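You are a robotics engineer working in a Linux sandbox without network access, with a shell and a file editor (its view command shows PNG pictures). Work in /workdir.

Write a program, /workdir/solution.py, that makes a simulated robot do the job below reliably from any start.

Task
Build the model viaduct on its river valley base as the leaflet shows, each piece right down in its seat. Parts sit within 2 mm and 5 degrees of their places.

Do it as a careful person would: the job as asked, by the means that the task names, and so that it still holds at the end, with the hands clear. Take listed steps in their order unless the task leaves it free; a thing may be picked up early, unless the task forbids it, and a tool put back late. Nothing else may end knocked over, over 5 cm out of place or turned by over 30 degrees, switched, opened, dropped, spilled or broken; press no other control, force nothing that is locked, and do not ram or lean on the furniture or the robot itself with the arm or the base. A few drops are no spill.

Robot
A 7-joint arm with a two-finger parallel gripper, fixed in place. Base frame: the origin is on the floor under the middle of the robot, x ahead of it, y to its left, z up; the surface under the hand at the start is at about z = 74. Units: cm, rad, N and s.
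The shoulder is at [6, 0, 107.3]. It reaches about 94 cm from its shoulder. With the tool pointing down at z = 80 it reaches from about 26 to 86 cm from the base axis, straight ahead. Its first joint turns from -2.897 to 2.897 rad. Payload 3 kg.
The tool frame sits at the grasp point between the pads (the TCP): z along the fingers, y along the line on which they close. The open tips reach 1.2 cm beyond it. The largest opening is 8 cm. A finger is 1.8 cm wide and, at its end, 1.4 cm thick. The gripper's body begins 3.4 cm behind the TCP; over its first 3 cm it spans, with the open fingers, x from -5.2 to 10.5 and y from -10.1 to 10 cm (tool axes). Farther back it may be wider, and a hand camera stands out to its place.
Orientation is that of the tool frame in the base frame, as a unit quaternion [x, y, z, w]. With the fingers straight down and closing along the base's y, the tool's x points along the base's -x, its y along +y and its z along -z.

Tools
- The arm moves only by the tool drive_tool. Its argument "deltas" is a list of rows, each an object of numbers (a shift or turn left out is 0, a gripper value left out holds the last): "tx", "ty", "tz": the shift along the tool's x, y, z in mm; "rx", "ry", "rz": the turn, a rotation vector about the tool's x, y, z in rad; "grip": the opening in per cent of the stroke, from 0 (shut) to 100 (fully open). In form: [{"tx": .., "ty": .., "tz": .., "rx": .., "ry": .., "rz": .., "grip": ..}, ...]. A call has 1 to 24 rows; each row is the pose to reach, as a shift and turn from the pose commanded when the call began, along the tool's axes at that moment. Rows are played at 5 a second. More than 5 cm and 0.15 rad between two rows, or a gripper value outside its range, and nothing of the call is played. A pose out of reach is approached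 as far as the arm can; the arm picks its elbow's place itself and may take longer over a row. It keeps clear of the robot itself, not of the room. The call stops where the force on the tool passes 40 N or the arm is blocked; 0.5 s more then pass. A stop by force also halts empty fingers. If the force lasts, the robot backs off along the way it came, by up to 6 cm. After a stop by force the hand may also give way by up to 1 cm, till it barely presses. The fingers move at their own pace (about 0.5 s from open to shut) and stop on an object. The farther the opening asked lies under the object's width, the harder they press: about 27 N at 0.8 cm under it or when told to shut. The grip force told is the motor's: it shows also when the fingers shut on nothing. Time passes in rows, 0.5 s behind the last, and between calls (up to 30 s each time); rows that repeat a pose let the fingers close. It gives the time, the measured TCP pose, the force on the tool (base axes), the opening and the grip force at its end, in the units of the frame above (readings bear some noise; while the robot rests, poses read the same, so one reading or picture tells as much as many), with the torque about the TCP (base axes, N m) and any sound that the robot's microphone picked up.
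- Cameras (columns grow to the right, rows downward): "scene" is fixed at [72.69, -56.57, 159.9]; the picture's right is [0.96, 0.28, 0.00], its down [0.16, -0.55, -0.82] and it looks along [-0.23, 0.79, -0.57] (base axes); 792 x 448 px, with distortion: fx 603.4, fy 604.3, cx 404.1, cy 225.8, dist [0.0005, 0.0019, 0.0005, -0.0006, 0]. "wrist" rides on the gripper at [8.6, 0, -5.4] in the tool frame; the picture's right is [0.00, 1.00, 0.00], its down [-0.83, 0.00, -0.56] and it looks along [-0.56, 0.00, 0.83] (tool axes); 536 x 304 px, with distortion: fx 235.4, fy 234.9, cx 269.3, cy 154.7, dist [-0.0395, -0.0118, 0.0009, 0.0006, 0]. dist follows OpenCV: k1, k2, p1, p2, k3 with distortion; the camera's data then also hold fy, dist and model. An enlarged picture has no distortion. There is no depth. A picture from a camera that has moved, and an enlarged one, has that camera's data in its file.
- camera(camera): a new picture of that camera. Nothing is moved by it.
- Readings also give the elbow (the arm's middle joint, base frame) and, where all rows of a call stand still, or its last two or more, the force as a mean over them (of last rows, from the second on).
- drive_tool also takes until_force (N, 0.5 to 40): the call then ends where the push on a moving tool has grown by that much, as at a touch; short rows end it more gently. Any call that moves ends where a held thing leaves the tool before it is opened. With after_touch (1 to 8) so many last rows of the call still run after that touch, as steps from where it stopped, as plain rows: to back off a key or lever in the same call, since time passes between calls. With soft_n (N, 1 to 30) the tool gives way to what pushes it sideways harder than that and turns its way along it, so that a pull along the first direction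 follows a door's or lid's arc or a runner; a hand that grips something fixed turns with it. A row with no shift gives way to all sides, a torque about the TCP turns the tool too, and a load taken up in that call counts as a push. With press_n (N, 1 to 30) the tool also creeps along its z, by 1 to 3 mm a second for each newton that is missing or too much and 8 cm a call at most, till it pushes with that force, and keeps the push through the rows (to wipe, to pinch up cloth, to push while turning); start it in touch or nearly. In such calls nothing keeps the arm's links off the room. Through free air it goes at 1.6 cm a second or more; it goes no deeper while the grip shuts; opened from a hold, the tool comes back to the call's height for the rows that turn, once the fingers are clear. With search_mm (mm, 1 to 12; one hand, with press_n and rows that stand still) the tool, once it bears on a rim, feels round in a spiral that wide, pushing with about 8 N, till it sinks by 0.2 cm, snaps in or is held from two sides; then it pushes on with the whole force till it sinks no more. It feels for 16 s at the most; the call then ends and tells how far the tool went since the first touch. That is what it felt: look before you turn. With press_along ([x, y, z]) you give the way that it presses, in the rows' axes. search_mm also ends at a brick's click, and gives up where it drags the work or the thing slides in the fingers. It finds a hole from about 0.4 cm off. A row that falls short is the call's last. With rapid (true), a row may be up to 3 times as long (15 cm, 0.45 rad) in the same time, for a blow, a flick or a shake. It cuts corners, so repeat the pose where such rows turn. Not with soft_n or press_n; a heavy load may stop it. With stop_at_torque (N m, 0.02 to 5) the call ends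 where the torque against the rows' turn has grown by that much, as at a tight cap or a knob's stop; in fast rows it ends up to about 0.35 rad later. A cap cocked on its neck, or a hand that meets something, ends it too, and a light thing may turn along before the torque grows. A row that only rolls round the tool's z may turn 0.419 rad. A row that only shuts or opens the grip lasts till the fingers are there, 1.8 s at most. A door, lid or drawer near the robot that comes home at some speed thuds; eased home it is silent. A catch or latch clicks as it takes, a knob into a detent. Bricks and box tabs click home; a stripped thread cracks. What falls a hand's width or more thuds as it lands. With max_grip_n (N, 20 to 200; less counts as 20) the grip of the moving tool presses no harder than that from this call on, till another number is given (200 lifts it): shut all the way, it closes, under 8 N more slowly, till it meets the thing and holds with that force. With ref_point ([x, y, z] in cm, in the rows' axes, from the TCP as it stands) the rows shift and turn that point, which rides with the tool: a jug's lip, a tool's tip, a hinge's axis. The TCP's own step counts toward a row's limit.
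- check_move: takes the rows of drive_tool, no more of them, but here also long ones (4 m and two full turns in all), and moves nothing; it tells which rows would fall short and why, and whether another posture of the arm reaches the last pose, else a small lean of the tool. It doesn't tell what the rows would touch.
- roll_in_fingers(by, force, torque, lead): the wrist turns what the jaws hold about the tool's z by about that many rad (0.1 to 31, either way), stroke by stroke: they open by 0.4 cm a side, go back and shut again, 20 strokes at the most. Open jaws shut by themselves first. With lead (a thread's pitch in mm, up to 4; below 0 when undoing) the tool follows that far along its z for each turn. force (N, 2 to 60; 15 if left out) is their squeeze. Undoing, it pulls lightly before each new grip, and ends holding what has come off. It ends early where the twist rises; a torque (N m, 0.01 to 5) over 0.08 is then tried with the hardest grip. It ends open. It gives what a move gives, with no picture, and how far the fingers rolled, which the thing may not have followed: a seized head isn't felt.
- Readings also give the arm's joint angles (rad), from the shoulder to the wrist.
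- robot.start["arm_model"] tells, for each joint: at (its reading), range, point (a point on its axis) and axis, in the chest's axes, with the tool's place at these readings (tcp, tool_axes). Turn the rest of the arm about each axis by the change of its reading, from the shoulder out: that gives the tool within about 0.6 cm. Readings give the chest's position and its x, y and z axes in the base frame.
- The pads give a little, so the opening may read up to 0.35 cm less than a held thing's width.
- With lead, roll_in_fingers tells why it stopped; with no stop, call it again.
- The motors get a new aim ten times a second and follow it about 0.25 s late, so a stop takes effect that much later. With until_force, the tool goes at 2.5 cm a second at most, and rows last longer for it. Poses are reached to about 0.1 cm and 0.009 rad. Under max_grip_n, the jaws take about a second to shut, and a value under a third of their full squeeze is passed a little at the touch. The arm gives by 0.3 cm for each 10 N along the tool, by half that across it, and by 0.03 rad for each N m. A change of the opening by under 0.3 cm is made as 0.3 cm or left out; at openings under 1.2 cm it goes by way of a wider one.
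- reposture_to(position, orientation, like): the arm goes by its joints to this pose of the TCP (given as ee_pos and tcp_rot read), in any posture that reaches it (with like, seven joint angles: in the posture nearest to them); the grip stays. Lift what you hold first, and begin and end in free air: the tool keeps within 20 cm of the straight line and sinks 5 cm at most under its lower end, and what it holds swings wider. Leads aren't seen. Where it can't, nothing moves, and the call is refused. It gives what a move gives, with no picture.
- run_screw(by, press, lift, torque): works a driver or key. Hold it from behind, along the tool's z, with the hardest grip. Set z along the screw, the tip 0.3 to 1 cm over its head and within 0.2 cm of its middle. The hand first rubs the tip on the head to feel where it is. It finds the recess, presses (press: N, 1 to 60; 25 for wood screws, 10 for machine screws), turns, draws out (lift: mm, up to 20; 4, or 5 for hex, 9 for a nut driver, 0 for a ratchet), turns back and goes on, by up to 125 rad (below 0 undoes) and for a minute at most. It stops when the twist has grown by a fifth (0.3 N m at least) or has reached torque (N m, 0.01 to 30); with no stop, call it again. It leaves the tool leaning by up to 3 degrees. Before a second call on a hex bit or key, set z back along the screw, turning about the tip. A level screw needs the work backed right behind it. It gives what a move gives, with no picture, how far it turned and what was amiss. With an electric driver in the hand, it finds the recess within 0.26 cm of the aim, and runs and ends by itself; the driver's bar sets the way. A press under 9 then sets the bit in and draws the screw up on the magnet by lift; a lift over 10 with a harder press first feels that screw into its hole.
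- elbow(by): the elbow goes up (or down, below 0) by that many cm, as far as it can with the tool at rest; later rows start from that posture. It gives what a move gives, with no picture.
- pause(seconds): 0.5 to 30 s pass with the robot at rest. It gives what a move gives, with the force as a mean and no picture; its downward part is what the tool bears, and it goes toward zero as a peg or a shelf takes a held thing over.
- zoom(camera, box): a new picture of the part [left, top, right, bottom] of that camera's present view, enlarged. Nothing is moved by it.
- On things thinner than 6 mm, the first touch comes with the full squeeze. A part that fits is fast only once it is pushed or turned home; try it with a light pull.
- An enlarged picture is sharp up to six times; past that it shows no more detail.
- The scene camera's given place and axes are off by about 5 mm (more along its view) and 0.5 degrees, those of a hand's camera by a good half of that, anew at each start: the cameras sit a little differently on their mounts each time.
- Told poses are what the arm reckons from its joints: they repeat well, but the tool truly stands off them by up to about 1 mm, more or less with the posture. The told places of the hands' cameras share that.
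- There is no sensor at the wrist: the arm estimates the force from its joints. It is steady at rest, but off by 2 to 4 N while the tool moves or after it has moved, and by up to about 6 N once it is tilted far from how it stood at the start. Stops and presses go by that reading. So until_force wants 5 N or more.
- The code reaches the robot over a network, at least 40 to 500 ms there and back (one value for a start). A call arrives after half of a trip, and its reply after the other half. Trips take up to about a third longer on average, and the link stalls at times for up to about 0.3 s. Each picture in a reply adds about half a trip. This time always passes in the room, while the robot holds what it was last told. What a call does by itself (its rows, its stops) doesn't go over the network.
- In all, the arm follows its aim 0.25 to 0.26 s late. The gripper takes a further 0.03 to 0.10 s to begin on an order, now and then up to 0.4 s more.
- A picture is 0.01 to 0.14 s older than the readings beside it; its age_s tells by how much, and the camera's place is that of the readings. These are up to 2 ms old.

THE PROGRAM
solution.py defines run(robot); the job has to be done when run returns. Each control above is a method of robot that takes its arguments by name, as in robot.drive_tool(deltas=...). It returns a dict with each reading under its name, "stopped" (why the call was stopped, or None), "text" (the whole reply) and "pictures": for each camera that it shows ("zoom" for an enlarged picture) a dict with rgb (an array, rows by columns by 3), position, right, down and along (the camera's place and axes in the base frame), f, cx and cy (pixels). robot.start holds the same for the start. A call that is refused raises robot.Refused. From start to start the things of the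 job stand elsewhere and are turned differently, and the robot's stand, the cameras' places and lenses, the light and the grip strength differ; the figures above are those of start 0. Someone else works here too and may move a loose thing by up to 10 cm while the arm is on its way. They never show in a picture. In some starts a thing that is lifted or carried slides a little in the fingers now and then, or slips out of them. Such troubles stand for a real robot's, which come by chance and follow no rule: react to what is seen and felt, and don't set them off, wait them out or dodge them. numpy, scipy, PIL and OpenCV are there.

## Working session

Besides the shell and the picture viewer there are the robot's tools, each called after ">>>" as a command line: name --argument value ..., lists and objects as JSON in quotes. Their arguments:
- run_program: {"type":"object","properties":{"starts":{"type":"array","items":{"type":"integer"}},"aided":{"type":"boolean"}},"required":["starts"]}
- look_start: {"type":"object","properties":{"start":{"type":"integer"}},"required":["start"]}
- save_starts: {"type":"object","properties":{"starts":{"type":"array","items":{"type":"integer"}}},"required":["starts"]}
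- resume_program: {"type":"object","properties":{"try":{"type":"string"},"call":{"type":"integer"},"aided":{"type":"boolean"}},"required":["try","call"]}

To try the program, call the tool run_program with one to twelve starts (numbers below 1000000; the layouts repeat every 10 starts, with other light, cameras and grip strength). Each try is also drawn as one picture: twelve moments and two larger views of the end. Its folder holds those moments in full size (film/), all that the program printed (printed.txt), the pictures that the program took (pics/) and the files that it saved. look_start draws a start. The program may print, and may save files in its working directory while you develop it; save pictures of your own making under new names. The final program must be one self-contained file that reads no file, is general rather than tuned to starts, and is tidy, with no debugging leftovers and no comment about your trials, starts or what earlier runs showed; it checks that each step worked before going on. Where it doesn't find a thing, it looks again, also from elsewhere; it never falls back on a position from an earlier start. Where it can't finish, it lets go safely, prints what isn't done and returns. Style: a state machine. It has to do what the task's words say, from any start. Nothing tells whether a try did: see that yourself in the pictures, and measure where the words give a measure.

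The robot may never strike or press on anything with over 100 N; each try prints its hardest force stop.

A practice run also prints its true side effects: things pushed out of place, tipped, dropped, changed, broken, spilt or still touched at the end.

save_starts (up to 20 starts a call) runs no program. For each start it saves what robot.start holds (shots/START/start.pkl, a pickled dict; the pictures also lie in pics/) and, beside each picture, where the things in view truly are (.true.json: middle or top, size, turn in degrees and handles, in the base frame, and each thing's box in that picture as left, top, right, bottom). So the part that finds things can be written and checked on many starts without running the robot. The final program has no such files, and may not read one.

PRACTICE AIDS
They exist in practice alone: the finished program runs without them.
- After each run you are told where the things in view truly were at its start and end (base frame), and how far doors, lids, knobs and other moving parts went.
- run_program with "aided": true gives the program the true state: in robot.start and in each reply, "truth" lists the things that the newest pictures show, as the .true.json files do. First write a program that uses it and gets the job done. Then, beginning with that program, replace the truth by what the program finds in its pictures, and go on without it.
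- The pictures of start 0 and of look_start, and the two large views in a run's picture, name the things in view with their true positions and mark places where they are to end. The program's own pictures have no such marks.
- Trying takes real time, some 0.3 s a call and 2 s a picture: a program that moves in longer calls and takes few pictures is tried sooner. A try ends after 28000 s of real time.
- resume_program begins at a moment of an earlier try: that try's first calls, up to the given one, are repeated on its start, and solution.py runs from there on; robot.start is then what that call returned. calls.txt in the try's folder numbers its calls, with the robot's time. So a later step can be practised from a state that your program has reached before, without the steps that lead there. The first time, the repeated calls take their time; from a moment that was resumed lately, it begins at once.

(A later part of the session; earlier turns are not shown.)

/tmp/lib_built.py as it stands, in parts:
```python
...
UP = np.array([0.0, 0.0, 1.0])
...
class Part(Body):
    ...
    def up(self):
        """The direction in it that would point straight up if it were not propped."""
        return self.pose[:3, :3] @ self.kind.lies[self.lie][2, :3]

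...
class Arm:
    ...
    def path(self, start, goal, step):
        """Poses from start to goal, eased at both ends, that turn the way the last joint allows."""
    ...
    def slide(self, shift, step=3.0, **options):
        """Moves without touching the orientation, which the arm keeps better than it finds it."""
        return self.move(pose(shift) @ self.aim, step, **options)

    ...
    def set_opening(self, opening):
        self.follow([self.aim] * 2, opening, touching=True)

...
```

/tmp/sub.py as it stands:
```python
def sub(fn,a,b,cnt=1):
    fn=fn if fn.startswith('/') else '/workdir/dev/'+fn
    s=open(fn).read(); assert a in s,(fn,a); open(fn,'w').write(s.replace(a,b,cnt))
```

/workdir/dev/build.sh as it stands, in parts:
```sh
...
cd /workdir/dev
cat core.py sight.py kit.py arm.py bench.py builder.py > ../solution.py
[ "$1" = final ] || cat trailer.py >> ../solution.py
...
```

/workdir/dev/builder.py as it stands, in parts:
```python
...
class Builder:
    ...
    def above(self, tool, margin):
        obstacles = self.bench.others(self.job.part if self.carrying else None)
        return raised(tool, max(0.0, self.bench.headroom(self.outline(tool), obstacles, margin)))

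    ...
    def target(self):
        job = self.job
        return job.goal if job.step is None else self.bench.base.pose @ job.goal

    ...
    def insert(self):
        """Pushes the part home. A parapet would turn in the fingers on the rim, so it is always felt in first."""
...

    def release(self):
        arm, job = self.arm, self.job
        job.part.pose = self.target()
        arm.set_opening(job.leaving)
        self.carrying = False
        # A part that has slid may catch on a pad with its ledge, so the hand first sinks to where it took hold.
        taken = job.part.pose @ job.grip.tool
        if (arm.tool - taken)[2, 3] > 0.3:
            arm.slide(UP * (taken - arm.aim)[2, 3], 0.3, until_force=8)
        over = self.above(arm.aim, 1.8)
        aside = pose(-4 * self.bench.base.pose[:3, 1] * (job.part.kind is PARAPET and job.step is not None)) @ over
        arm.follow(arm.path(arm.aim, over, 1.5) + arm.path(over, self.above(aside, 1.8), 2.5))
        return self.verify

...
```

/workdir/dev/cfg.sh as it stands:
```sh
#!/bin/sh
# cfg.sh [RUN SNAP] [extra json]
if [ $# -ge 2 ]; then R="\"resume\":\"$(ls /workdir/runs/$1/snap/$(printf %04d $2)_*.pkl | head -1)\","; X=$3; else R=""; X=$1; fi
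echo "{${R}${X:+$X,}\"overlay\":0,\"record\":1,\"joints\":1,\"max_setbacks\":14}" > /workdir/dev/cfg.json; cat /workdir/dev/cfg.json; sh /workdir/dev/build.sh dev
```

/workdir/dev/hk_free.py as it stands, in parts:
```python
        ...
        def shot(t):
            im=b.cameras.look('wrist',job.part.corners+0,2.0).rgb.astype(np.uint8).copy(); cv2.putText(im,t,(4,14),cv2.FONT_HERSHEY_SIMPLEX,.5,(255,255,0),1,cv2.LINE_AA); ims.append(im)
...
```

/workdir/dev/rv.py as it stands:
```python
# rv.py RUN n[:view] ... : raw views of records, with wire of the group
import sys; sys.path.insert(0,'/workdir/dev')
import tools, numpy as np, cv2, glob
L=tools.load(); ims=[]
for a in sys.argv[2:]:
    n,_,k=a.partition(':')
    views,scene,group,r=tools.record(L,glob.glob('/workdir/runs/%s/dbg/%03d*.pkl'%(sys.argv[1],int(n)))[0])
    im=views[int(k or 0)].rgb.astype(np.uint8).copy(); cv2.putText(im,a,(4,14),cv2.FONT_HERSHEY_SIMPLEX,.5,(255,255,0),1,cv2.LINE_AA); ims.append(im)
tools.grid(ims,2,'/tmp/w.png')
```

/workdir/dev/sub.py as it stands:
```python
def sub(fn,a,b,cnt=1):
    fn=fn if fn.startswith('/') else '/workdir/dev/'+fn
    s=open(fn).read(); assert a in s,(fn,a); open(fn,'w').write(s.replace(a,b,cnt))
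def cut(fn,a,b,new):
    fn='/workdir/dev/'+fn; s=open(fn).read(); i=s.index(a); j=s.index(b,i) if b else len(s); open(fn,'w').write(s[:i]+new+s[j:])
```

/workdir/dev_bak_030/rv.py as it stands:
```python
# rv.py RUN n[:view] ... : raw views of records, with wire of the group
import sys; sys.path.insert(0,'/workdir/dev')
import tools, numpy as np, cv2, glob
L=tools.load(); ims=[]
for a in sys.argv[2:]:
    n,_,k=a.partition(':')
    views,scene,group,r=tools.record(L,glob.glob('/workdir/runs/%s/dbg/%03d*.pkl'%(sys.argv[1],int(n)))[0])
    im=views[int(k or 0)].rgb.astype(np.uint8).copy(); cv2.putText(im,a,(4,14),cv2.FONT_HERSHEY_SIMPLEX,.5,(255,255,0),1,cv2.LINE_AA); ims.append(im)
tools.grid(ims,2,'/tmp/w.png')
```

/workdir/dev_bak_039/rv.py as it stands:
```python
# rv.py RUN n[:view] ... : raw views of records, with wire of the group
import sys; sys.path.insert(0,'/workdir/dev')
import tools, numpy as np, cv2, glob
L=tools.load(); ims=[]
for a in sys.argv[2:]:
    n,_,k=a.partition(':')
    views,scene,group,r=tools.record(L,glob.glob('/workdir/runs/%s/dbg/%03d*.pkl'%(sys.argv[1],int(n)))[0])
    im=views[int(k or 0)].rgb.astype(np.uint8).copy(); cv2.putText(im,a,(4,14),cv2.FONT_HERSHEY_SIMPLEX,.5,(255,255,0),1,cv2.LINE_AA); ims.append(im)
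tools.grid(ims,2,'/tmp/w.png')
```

```bash
cd /workdir; python3 dev/q.py $(ls runs | tail -1) INSERT 20
```

```text
INSERT b2 
   #64 n=15 uf14.0 -> [42.25 63.26 82.15] yaw-133.0 lean0.3 F[-0.2 -0.1 0.5] gap2.45/38 STOP row 15: the force on the tool changed by a
RELEASE b2 
   #66 n=2  -> [42.24 63.18 82.12] yaw-133.0 lean0.2 F[0.8 -0.3 0.4] gap4.34/0  
   #68 n=6 uf22 -> [42.22 63.30 82.05] yaw-132.7 lean0.3 F[-1.1 -1.7 9.3] gap4.35/0  
   #70 n=6  -> [42.21 63.22 85.44] yaw-132.9 lean0.1 F[1.5 0.3 -0.9] gap4.35/0  
```

View /tmp/w.png

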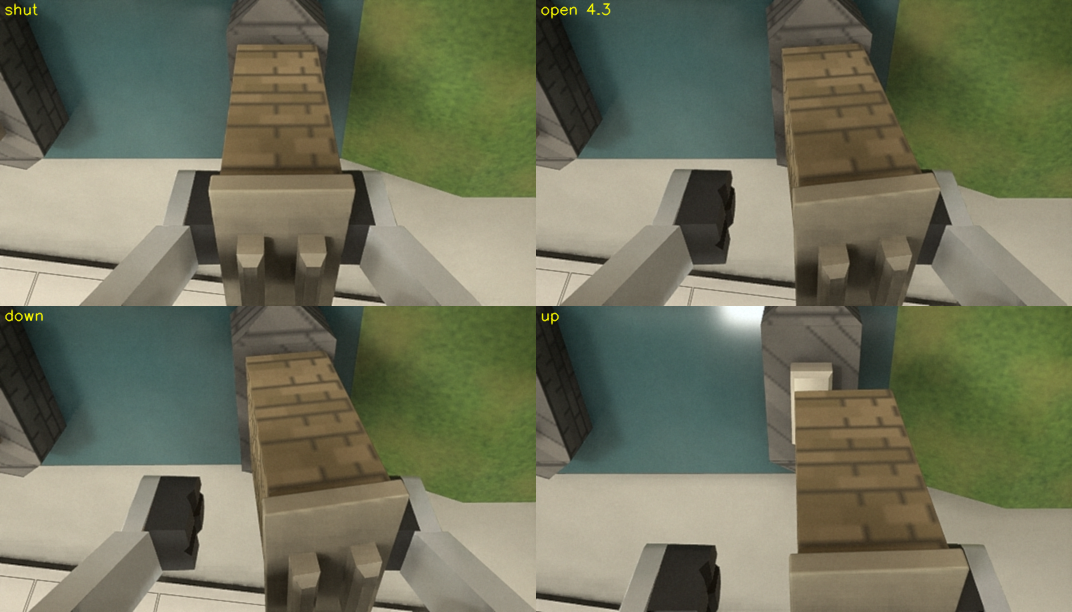

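```bash
cd /workdir; cat > dev/exp.txt <<'E'
arm.set_opening(3.0); shot('open 3.0')
arm.aim=arm.tool
arm.slide(-UP*1.4,0.15,until_force=32); shot('down')
arm.aim=arm.tool
arm.set_opening(4.3); shot('open 4.3')
arm.slide(UP*4,1.0); shot('up')
E
```

```text
(no output)
```

>>> resume_program --try "043_start118" --call 58

```text
start 118: the program ran to its end; ended at 140 s after 14 calls; force stops 0; side effects: none; picture: runs/045_start118/film.png
truly, at the start (base frame, cm): river valley base middle [44.8, 58.1, 76.2], turned -43.0 degrees; pier footing middle [51.8, 24.3, 76.1], turned -44.0 degrees; viaduct pier middle [60.3, 30.4, 77.6], turned -44.0 degrees; viaduct abutment middle [66.7, 38.1, 81.9], turned -44.0 degrees; pier footing middle [56.3, 20.0, 76.1], turned -44.0 degrees; viaduct pier middle [66.1, 24.8, 77.6], turned -44.0 degrees; viaduct abutment middle [73.3, 31.8, 81.9], turned -44.0 degrees; viaduct arch middle [4.8, 70.7, 77.9], turned -50.0 degrees; viaduct arch middle [12.8, 77.4, 77.9], turned -50.0 degrees; viaduct arch middle [20.8, 84.1, 77.9], turned -50.0 degrees; ballasted track middle [28.9, 44.8, 75.2], turned -45.0 degrees; brick parapet middle [22.6, 58.3, 76.0], turned -45.0 degrees; brick parapet middle [32.6, 48.5, 76.0], turned -45.0 degrees; brick parapet middle [42.6, 38.6, 76.0], turned -45.0 degrees; brick parapet middle [25.1, 60.8, 76.0], turned -45.0 degrees; brick parapet middle [35.1, 51.0, 76.0], turned -45.0 degrees
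truly, at the end (base frame, cm): river valley base middle [44.8, 58.1, 76.2], turned -43.0 degrees; pier footing middle [42.2, 63.3, 76.9], turned -43.0 degrees; viaduct pier middle [42.2, 63.3, 80.6], turned -43.0 degrees; viaduct abutment middle [66.7, 38.1, 81.9], turned -44.0 degrees; pier footing middle [50.1, 55.9, 76.9], turned -43.0 degrees; viaduct abutment middle [73.3, 31.8, 81.9], turned -44.0 degrees; viaduct arch middle [4.8, 70.7, 77.9], turned -50.0 degrees; viaduct arch middle [12.8, 77.4, 77.9], turned -50.0 degrees; viaduct arch middle [20.8, 84.1, 77.9], turned -50.0 degrees; ballasted track middle [28.9, 44.8, 75.2], turned -45.0 degrees; brick parapet middle [22.6, 58.3, 76.0], turned -45.0 degrees; brick parapet middle [32.6, 48.5, 76.0], turned -45.0 degrees; brick parapet middle [42.6, 38.6, 76.0], turned -45.0 degrees; brick parapet middle [25.1, 60.8, 76.0], turned -45.0 degrees; brick parapet middle [35.1, 51.0, 76.0], turned -45.0 degrees; brick parapet middle [45.1, 41.2, 76.0], turned -45.0 degrees
built 2 calls 72 clock 140 real 39
```

```bash
cd /workdir; python3 dev/q.py $(ls runs | tail -1) INSERT 20
```

```text
INSERT b2 
   #64 n=15 uf14.0 -> [42.27 63.28 82.13] yaw-133.0 lean0.3 F[0.3 -3.3 9.9] gap2.45/38  
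RELEASE b2 
   #65 n=2  -> [42.26 63.27 82.14] yaw-133.0 lean0.3 F[2.1 -0.8 -0.6] gap3.04/0  
   #67 n=13 uf32 -> [42.32 63.27 80.26] yaw-132.8 lean0.3 F[1.2 1.6 4.3] gap3.05/0  
   #69 n=2  -> [42.31 63.25 80.27] yaw-132.8 lean0.3 F[1.3 1.8 -0.8] gap4.35/0  
   #71 n=6  -> [42.24 63.24 83.94] yaw-132.9 lean0.3 F[2.9 0.3 -1.2] gap4.35/0  
```

View /tmp/w.png

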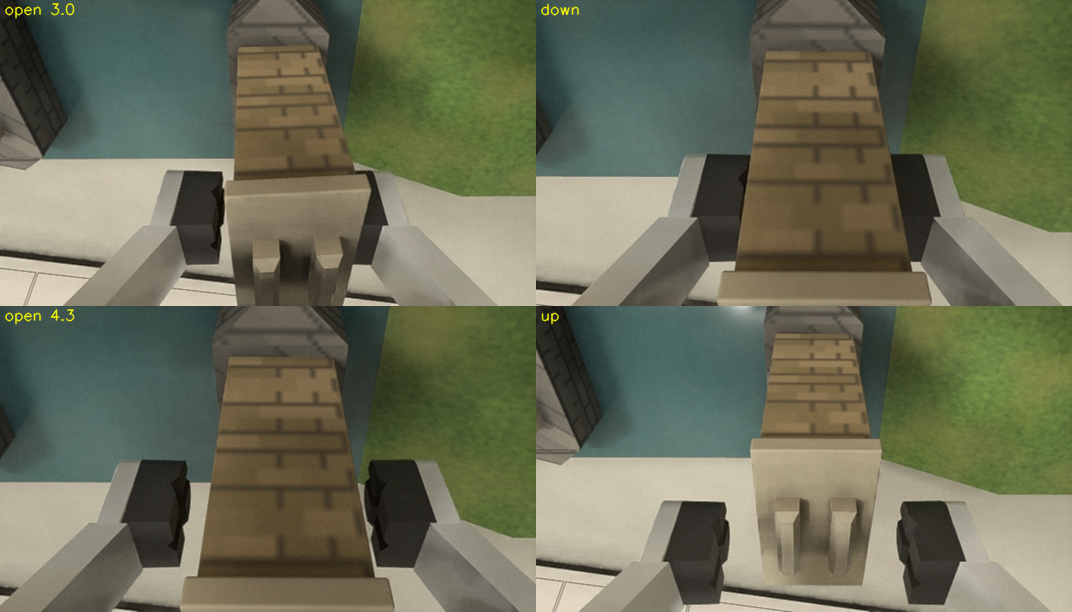

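```bash
cd /workdir; cat > /tmp/e.py <<'E'
import sys; sys.path.insert(0,'/workdir/dev')
from sub import *
cut('builder.py','    def release(self):','        over = self.above(arm.aim, 1.8)\n        aside','''    def unhook(self):
        """A part that has slid may be caught in a pad by a ledge. With the jaws ajar, the hand sinks to where it
        took hold, and more firmly if it is held up."""
        arm, job = self.arm, self.job
        taken = arm.tool @ job.held @ job.grip.tool
        for beyond, force in ((0.0, 12), (0.5, 28)):
            if (arm.tool - taken)[2, 3] > 0.25:
                arm.set_opening(job.grip.width + 0.55)
                arm.slide(UP * ((taken - arm.aim)[2, 3] - beyond), 0.15, touching=True, until_force=force)

    def release(self):
        arm, job = self.arm, self.job
        job.part.pose = self.target()
        self.unhook()
        arm.set_opening(job.leaving)
        self.carrying = False
''')
E
python3 /tmp/e.py; sh dev/cfg.sh 043_start118 58 '"stop_built":4'; python3 dev/q.py 043_start122 6 110
```

```text
{"resume":"/workdir/runs/043_start118/snap/0058_align.pkl","stop_built":4,"overlay":0,"record":1,"joints":1,"max_setbacks":14}
2042 ../solution.py
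SELECT b6 
APPROACH b6 arch step 6 at [6.39 68.54 74.57] lean 0 open [7.6 7.6]
   #139 n=16  -> [6.32 68.50 84.24] yaw-40.6 lean0.2 F[1.4 0.7 1.1] gap7.58/0  
   L082 arch q=0.92 d=[-0.03 0.02 0.01] r=[0.0 0.0 0.0]
GRASP b6 
   #141 n=8 uf8 -> [6.41 68.46 80.85] yaw-40.6 lean0.2 F[0.7 0.8 -0.9] gap7.58/0  
   #142 n=2  -> [6.42 68.46 80.87] yaw-40.6 lean0.2 F[0.4 0.1 -0.8] gap5.79/43  
   L083 arch q=0.90 d=[-0.01 0.03 -0.01] r=[-0.1 0.0 0.0]
CARRY b6 
   #144 n=3  -> [6.37 68.46 82.37] yaw-40.6 lean0.2 F[0.6 1.1 -3.3] gap5.79/43  
   #145 n=16  -> [37.78 68.75 99.56] yaw-40.9 lean0.1 F[0.1 0.9 -0.3] gap5.79/43  
ALIGN b6 
   L084 base q=0.75 d=[-0.03 0 0.04] r=[0.0 -0.0 -0.1]
   L085 arch q=0.85 d=[-0.01 0 -0] r=[0.1 -0.0 -0.0]
   #148 n=2 uf8 -> [38.02 68.54 99.51] yaw-41.4 lean0.3 F[1.2 -0.1 -1.3] gap5.79/43  
   L086 base q=0.76 d=[-0.02 -0.02 0.03] r=[0.0 -0.1 -0.1]
   L087 arch q=0.88 d=[0 0 -0.01] r=[0.1 -0.0 -0.0]
   #151 n=24 uf9 -> [38.06 68.54 91.31] yaw-41.4 lean0.3 F[1.1 0.5 -1.5] gap5.77/43  
   #152 n=3 uf9 -> [37.97 68.51 90.57] yaw-41.4 lean0.3 F[-0.2 0.7 -0.9] gap5.77/43  
   L088 base q=0.83 d=[0.02 0 0.03] r=[-0.0 0.0 0.1]
   L089 arch q=0.87 d=[0 0 0.28] r=[-0.2 -0.2 0.0]
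BACK_OFF b6 
   #155 n=15  -> [37.98 68.51 101.88] yaw-41.4 lean0.3 F[1.5 0.3 -2.9] gap5.77/43  
!! SETBACK the arch does not go down into its seat
LOOK_ASIDE b6 
   #156 n=5  -> [33.38 63.23 102.86] yaw-41.4 lean0.3 F[0.6 1.0 -2.0] gap5.77/43  
   L090 base q=0.77 d=[0.02 0.07 0] r=[-0.0 -0.0 0.1]
   L091 arch q=0.87 d=[-0.01 0 0] r=[-0.1 0.0 -0.0]
PUT_BACK b6 
CARRY b6 
   #159 n=3  -> [33.40 63.21 104.40] yaw-41.4 lean0.3 F[1.0 2.0 -2.2] gap5.77/43  
   #160 n=13  -> [7.44 69.55 90.75] yaw-99.8 lean0.5 F[0.2 0.2 -2.9] gap5.77/43  
SET_DOWN b6 
   L092 arch q=0.87 d=[0 -0.01 0] r=[0.0 0.0 0.0]
   #162 n=6 uf8 -> [7.37 69.60 88.73] yaw-100.4 lean0.5 F[0.9 0.5 -0.1] gap5.77/43  
   #163 n=17 uf8 -> [7.36 69.78 82.10] yaw-100.5 lean0.7 F[1.5 0.4 -0.5] gap5.77/43 STOP row 17: the force on the tool changed by as mu
RELEASE b6 
   #164 n=2  -> [7.39 69.68 82.09] yaw-100.5 lean0.7 F[1.6 0.7 -0.1] gap7.57/0  
   #165 n=6 uf8 -> [7.37 69.68 80.83] yaw-100.5 lean0.7 F[-0.1 -1.3 -0.2] gap7.57/0  
   #166 n=4  -> [7.39 69.69 84.18] yaw-100.5 lean0.7 F[2.2 0.5 -1.5] gap7.57/0  
VERIFY b6 
   L093 arch q=0.45 d=[0.34 0.44 0.05] r=[-0.1 0.0 -2.1] (+3, best 0.45)
SELECT b6 
APPROACH b6 arch step 6 at [7.00 70.05 74.62] lean 0 open [7.6 7.6]
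   #169 n=3  -> [7.00 70 84.18] yaw-102.3 lean0.2 F[1.5 0.4 0.2] gap7.57/0  
   L097 arch q=0.37 d=[-0.05 -0.02 0.03] r=[-0.0 0.0 -0.2] (+3, best 0.38)
GRASP b6 
   #171 n=8 uf8 -> [7.03 69.89 80.93] yaw-102.8 lean0.2 F[-0.3 0.5 0.5] gap7.57/0  
   #172 n=2  -> [7.00 69.90 80.96] yaw-102.8 lean0.2 F[0.3 0.5 0.2] gap5.79/43  
   L101 arch q=0.20 d=[0 -0.05 0.02] r=[0.4 -0.1 -0.3] (+1, best 0.21)
CARRY b6 
   #174 n=3  -> [6.98 69.99 82.44] yaw-102.8 lean0.4 F[1.4 0.8 -2.1] gap5.79/42  
   #175 n=18  -> [37.84 68.59 99.68] yaw-41.5 lean0.1 F[0.3 1.0 -1.0] gap5.79/43  
ALIGN b6 
   L103 base q=0.78 d=[-0.07 -0.06 0.04] r=[0.0 -0.0 -0.0]
   L104 arch q=0.27 d=[-0.03 -0.09 -0.11] r=[0.9 -0.4 -0.2] (+7, best 0.29)
!! SETBACK the arch is not to be seen over its seat
LOOK_ASIDE b6 
   #178 n=5  -> [33.22 63.25 100.62] yaw-41.0 lean0.1 F[0.5 0.6 -2.6] gap5.79/43  
   L112 base q=0.61 d=[0.03 0.04 0.02] r=[-0.0 -0.0 -0.0] (+1, best 0.66)
   L114 arch q=0.29 d=[-0.04 -0.07 -0.16] r=[0.8 -1.0 -0.3] (+5, best 0.29)
PUT_BACK b6 
CARRY b6 
   #181 n=3  -> [33.19 63.25 102.18] yaw-41.0 lean0.1 F[0.2 1.0 -2.7] gap5.79/43  
   #182 n=13  -> [7.39 69.74 90.47] yaw-100.3 lean0.1 F[0.5 0.5 -2.7] gap5.79/43  
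SET_DOWN b6 
   L120 arch q=0.26 d=[0 -0.03 0.04] r=[0.5 -0.0 -0.2] (+7, best 0.26)
   #184 n=21 uf8 -> [7.31 69.67 86.72] yaw-100.3 lean0.1 F[-0.7 -0.2 -0.4] gap5.79/43 STOP row 11: the force on the tool changed by as 
RELEASE b6 
   #185 n=2  -> [7.41 69.72 86.69] yaw-100.7 lean0.2 F[0.0 -0.1 0.0] gap7.59/0  
   #186 n=24 uf8 -> [7.44 69.69 81.21] yaw-100.7 lean0.2 F[1.5 -1.6 -0.7] gap7.59/0  
   #187 n=2 uf8 -> [7.42 69.76 81.14] yaw-100.3 lean0.5 F[1.5 -1.8 5.2] gap7.58/0  
   #188 n=4  -> [7.36 69.69 84.09] yaw-100.3 lean0.2 F[0.9 1.3 0.8] gap7.59/0  
VERIFY b6 
   L128 arch q=0.01 d=[-0.29 0.27 -0] r=[-0.0 -0.0 -0.4] (+1, best 0.04)
   #191 n=2  -> [7.36 69.68 84.08] yaw-100.3 lean0.2 F[0.9 1.2 0.7] gap0/34  
   #192 n=2  -> [7.36 69.68 84.08] yaw-100.3 lean0.2 F[1.0 1.1 0.5] gap7.59/0  
!! SETBACK the arch has moved
SEEK b6 
   #193 n=5  -> [7.35 69.69 94.89] yaw-100.3 lean0.2 F[0.8 -1.3 -0.2] gap7.59/0  
   #194 n=2  -> [7.34 69.70 94.88] yaw-100.3 lean0.2 F[1.0 -1.1 0.2] gap8.00/0  
   #195 n=11  -> [-0.41 64.54 95.96] yaw-146.3 lean0.2 F[1.8 1.1 0.7] gap8.00/0  
   #197 n=20  -> [13.79 62.99 96.02] yaw-46.1 lean0.1 F[0.6 -0.7 -1.0] gap8.00/0  
   #199 n=18  -> [14.16 76.18 95.99] yaw43.5 lean0.3 F[0.4 0.3 -0.7] gap8.00/0  
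   L130 arch q=0.78 d=[-0.04 -0.06 0.02] r=[0.0 -0.0 0.0] (+4, best 0.78)
   S135
   search arch spots=0 views=3: [6.23 67.53 77.06]-118.9TILT85
SELECT b6 
   LOOSE arch[3.3 69.1 77.3] lie2 up0
APPROACH b6 arch step None at [6.24 67.53 77.06] lean 90 open [8.0 8.0]
   #201 n=24  -> [5.89 69.03 95.94] yaw-61.2 lean22.5 F[1.2 0.5 -0.4] gap8.00/0  
   #202 n=21  -> [1.08 64.97 83.95] yaw-121.7 lean35.4 F[-0.4 -0.5 -0.1] gap8.00/0  
   L136 arch q=0.61 d=[0.02 0.03 0.02] r=[-0.0 0.0 -0.1] (+1, best 0.61)
GRASP b6 
   #204 n=15 uf8 -> [1.03 64.94 77.33] yaw-121.7 lean35.4 F[0.9 -1.9 0.5] gap8.00/0  
   #205 n=2  -> [1.03 64.94 77.34] yaw-121.7 lean35.3 F[1.0 -1.9 0.4] gap6.59/43  
   L138 arch q=0.49 d=[-0.07 0 0.02] r=[-0.3 0.1 -0.3] (+1, best 0.69)
CARRY b6 
   #207 n=3  -> [1.10 64.90 78.83] yaw-121.8 lean35.3 F[0.6 0.7 -2.3] gap6.59/43  
   #208 n=24  -> [49.89 31.18 94.32] yaw162.7 lean34.1 F[2.7 0.1 -0.8] gap6.59/42  
   #209 n=10  -> [64.79 20.86 94.50] yaw137.0 lean54.9 F[-0.1 1.0 0.2] gap6.59/43  
SET_DOWN b6 
   L140 arch q=0.86 d=[-0.01 0 0.01] r=[-0.1 -0.0 -0.1]
   #211 n=23 uf8 -> [64.81 20.88 85.89] yaw137.0 lean54.9 F[1.5 -0.4 -0.2] gap6.59/44  
   #212 n=3 uf8 -> [64.86 20.88 85.17] yaw137.0 lean54.9 F[0.2 0.1 -1.5] gap6.59/43  
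   #213 n=10 uf6 -> [64.84 20.84 84.77] yaw137.3 lean54.8 F[0.2 0.7 1.0] gap6.59/43 STOP row 7: the force on the tool changed by as muc
RELEASE b6 
   #214 n=2  -> [64.84 20.84 84.77] yaw137.3 lean54.8 F[0.3 0.6 1.0] gap8.00/0  
   #215 n=5  -> [64.84 20.84 88.56] yaw137.3 lean54.8 F[-0.1 -0.5 1.5] gap8.00/0  
VERIFY b6 
```

>>> resume_program --try "043_start118" --call 58

```text
start 118: the program ran to its end; ended at 186 s after 48 calls; force stops 0; side effects: none; picture: runs/046_start118/film.png
truly, at the start (base frame, cm): river valley base middle [44.8, 58.1, 76.2], turned -43.0 degrees; pier footing middle [51.8, 24.3, 76.1], turned -44.0 degrees; viaduct pier middle [60.3, 30.4, 77.6], turned -44.0 degrees; viaduct abutment middle [66.7, 38.1, 81.9], turned -44.0 degrees; pier footing middle [56.3, 20.0, 76.1], turned -44.0 degrees; viaduct pier middle [66.1, 24.8, 77.6], turned -44.0 degrees; viaduct abutment middle [73.3, 31.8, 81.9], turned -44.0 degrees; viaduct arch middle [4.8, 70.7, 77.9], turned -50.0 degrees; viaduct arch middle [12.8, 77.4, 77.9], turned -50.0 degrees; viaduct arch middle [20.8, 84.1, 77.9], turned -50.0 degrees; ballasted track middle [28.9, 44.8, 75.2], turned -45.0 degrees; brick parapet middle [22.6, 58.3, 76.0], turned -45.0 degrees; brick parapet middle [32.6, 48.5, 76.0], turned -45.0 degrees; brick parapet middle [42.6, 38.6, 76.0], turned -45.0 degrees; brick parapet middle [25.1, 60.8, 76.0], turned -45.0 degrees; brick parapet middle [35.1, 51.0, 76.0], turned -45.0 degrees
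truly, at the end (base frame, cm): river valley base middle [44.8, 58.1, 76.2], turned -43.0 degrees; pier footing middle [42.2, 63.3, 76.9], turned -43.0 degrees; viaduct pier middle [42.2, 63.3, 80.6], turned -43.0 degrees; viaduct abutment middle [66.7, 38.1, 81.9], turned -44.0 degrees; pier footing middle [50.1, 55.9, 76.9], turned -43.0 degrees; viaduct pier middle [50.1, 55.9, 80.6], turned -43.0 degrees; viaduct abutment middle [73.3, 31.8, 81.9], turned -44.0 degrees; viaduct arch middle [4.8, 70.7, 77.9], turned -50.0 degrees; viaduct arch middle [12.8, 77.4, 77.9], turned -50.0 degrees; viaduct arch middle [20.8, 84.1, 77.9], turned -50.0 degrees; ballasted track middle [28.9, 44.8, 75.2], turned -45.0 degrees; brick parapet middle [22.6, 58.3, 76.0], turned -45.0 degrees; brick parapet middle [32.6, 48.5, 76.0], turned -45.0 degrees; brick parapet middle [42.6, 38.6, 76.0], turned -45.0 degrees; brick parapet middle [25.1, 60.8, 76.0], turned -45.0 degrees; brick parapet middle [35.1, 51.0, 76.0], turned -45.0 degrees
built 4 calls 106 clock 186 real 152 2:the pier clings to the hand
```

```bash
cd /workdir; python3 dev/q.py $(ls runs | tail -1) INSERT 14
```

```text
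INSERT b2 
   #64 n=15 uf14.0 -> [42.25 63.26 82.15] yaw-133.0 lean0.3 F[-0.2 -0.1 0.5] gap2.45/38 STOP row 15: the force on the tool changed by a
RELEASE b2 
   #65 n=2  -> [42.25 63.22 82.12] yaw-133.0 lean0.1 F[1.3 0.6 2.5] gap3.04/0  
   #66 n=6 uf12 -> [42.24 63.32 82.09] yaw-132.9 lean0.4 F[-1.8 -1.9 10.2] gap3.05/0  
   #67 n=2  -> [42.24 63.32 82.09] yaw-132.9 lean0.4 F[-1.4 -1.7 10.3] gap3.05/1  
   #68 n=5 uf28 -> [42.16 63.43 82.05] yaw-132.9 lean0.6 F[-2.5 -1.3 18.0] gap3.07/1  
   #69 n=2  -> [42.16 63.36 82.08] yaw-132.8 lean0.6 F[0.5 0.7 -0.7] gap4.33/0  
   #70 n=6  -> [42.18 63.25 85.63] yaw-132.8 lean0.1 F[1.0 0.7 -1.1] gap4.34/0  
VERIFY b2 
   L005 pier q=0.11 d=[0.47 0.46 -0.02] r=[-0.0 0.0 0.0] (+1, best 0.12)
   #73 n=2  -> [42.18 63.25 85.58] yaw-132.8 lean0.1 F[1.1 0.6 -0.4] gap2.46/38  
!! SETBACK the pier clings to the hand
CARRY b2 
```

```bash
cd /workdir; python3 dev/q.py 046_start118 INSERT 32 20 | tail -14; cat dev/ov.py | head -20; python3 dev/ov.py 043_start122 92 93 97 101 104 120
```

```text
   L014 pier q=0.94 d=[0.05 0.01 -0.02] r=[-0.0 0.0 0.0]
GRASP b3 
   #92 n=12 uf8 -> [66.17 24.68 78.54] yaw-134.0 lean0.2 F[1.4 0.6 -0.5] gap4.26/0  
   #93 n=2  -> [66.17 24.69 78.55] yaw-134.0 lean0.1 F[1.8 0.2 -0.4] gap2.46/38  
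   L015 pier q=0.68 d=[-0.04 -0.02 -0] r=[-0.3 -0.0 -0.1] (+1, best 0.73)
CARRY b3 
   #95 n=3  -> [66.14 24.70 80.03] yaw-134.0 lean0.1 F[2.1 0.3 -0.3] gap2.46/38  
   #96 n=18  -> [50.08 55.77 83.23] yaw-132.8 lean0.6 F[-0.3 -1.1 0.1] gap2.46/38  
ALIGN b3 
   L017 base q=0.77 d=[0.01 -0.01 -0.01] r=[0.0 0.0 -0.0]
   L018 pier q=0.80 d=[-0.01 0 -0] r=[0.0 -0.2 0.0]
   #99 n=2 uf9 -> [50.06 55.78 82.88] yaw-132.8 lean0.6 F[-0.5 -0.8 -0.3] gap2.46/38  
   L019 base q=0.81 d=[-0.02 -0.03 -0.01] r=[-0.0 0.0 -0.0]
   L020 pier q=0.72 d=[-0.01 0 -0.01] r=[-0.0 -0.2 0.0]
# ov.py RUN n view scale [n view scale ...]: raw | overlay at start pose
import sys; sys.path.insert(0,'/workdir/dev')
import tools, numpy as np, cv2, glob
L=tools.load(); ims=[]
a=sys.argv[2:]
for n,k,s in zip(a[::3],a[1::3],a[2::3]):
    views,scene,group,r=tools.record(L,glob.glob('/workdir/runs/%s/dbg/%03d*.pkl'%(sys.argv[1],int(n)))[0]); v=views[int(k)]; s=float(s)
    px=v.project(np.vstack([g.corners for g in group])).clip(0,(v.width,v.height)); (x0,y0),(x1,y1)=((px.min(0)-25).clip(0)*s).astype(int),((px.max(0)+25)*s).astype(int)
    sc=[b for b in scene if b not in group]+group
    if not ims: ims.append(cv2.resize(v.rgb.astype(np.uint8),None,fx=s,fy=s,interpolation=cv2.INTER_CUBIC)[y0:y1,x0:x1])
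    ims.append(tools.overlay(L,v,sc,s,group)[y0:y1,x0:x1])
tools.grid(ims,len(ims),'/tmp/w.png')Traceback (most recent call last):
  File "/workdir/dev/ov.py", line 7, in <module>
    views,scene,group,r=tools.record(L,glob.glob('/workdir/runs/%s/dbg/%03d*.pkl'%(sys.argv[1],int(n)))[0]); v=views[int(k)]; s=float(s)
                                                                                                               ~~~~~^^^^^^^^
IndexError: list index out of range
```

View /tmp/w.png

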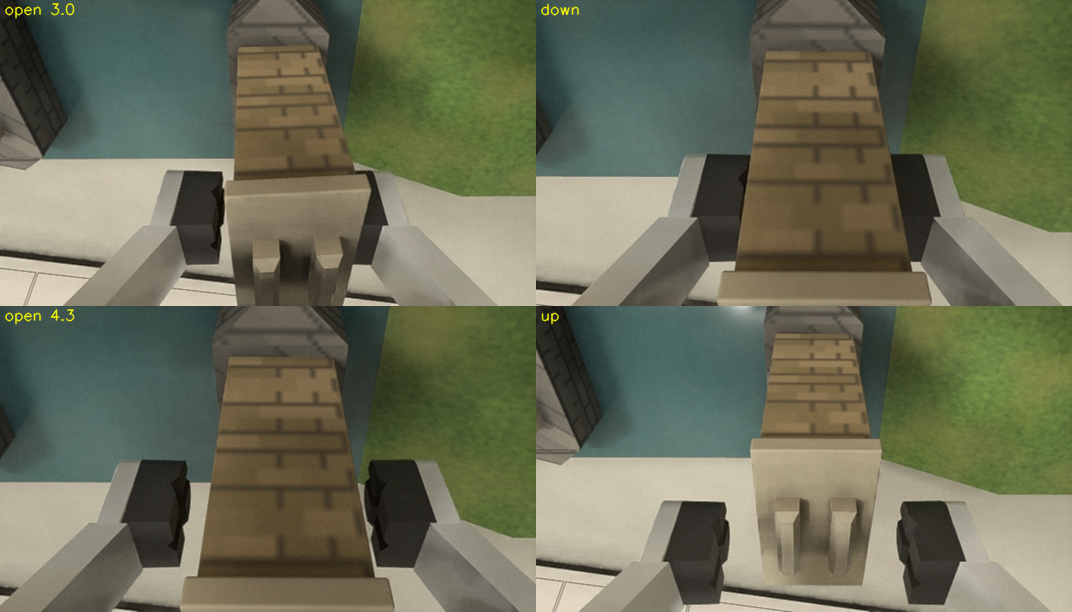

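```bash
cd /workdir; python3 dev/q.py 046_start118 "clings" 22 | tail -13; python3 dev/rv.py 043_start122 92 93 97 101 104 120
```

```text
   L010 pier q=0.90 d=[0 -0.01 -0.01] r=[0.8 0.0 -0.1]
INSERT b2 
   #81 n=15 uf14.0 -> [42.23 63.30 82.13] yaw-132.8 lean0.5 F[2.6 1.1 1.0] gap2.45/38 STOP row 15: the force on the tool changed by as 
RELEASE b2 
   #82 n=2  -> [42.21 63.21 82.11] yaw-132.8 lean0.5 F[2.9 0.6 0.2] gap3.05/0  
   #83 n=6 uf12 -> [42.15 63.36 82.12] yaw-132.8 lean0.7 F[1.8 0.2 0.5] gap3.05/0 STOP row 6: the force on the tool changed by as much 
   #84 n=2  -> [42.14 63.28 82.11] yaw-132.8 lean0.6 F[2.6 1.3 1.7] gap3.05/0  
   #85 n=10 uf28 -> [42.18 63.42 81.25] yaw-132.8 lean0.5 F[1.9 0.3 -0.6] gap3.05/0  
   #86 n=2  -> [42.13 63.31 80.91] yaw-132.8 lean0.5 F[2.1 0.0 -0.8] gap4.26/0  
   #87 n=6  -> [42.17 63.38 86.66] yaw-132.8 lean0.6 F[2.1 0.4 -1.1] gap4.26/0  
VERIFY b2 
   L011 pier q=0.91 d=[-0.02 -0.04 -0.03] r=[-0.1 -0.0 0.1]
   L012 base q=0.82 d=[0.02 -0.01 -0.02] r=[0.0 -0.1 -0.0]
```

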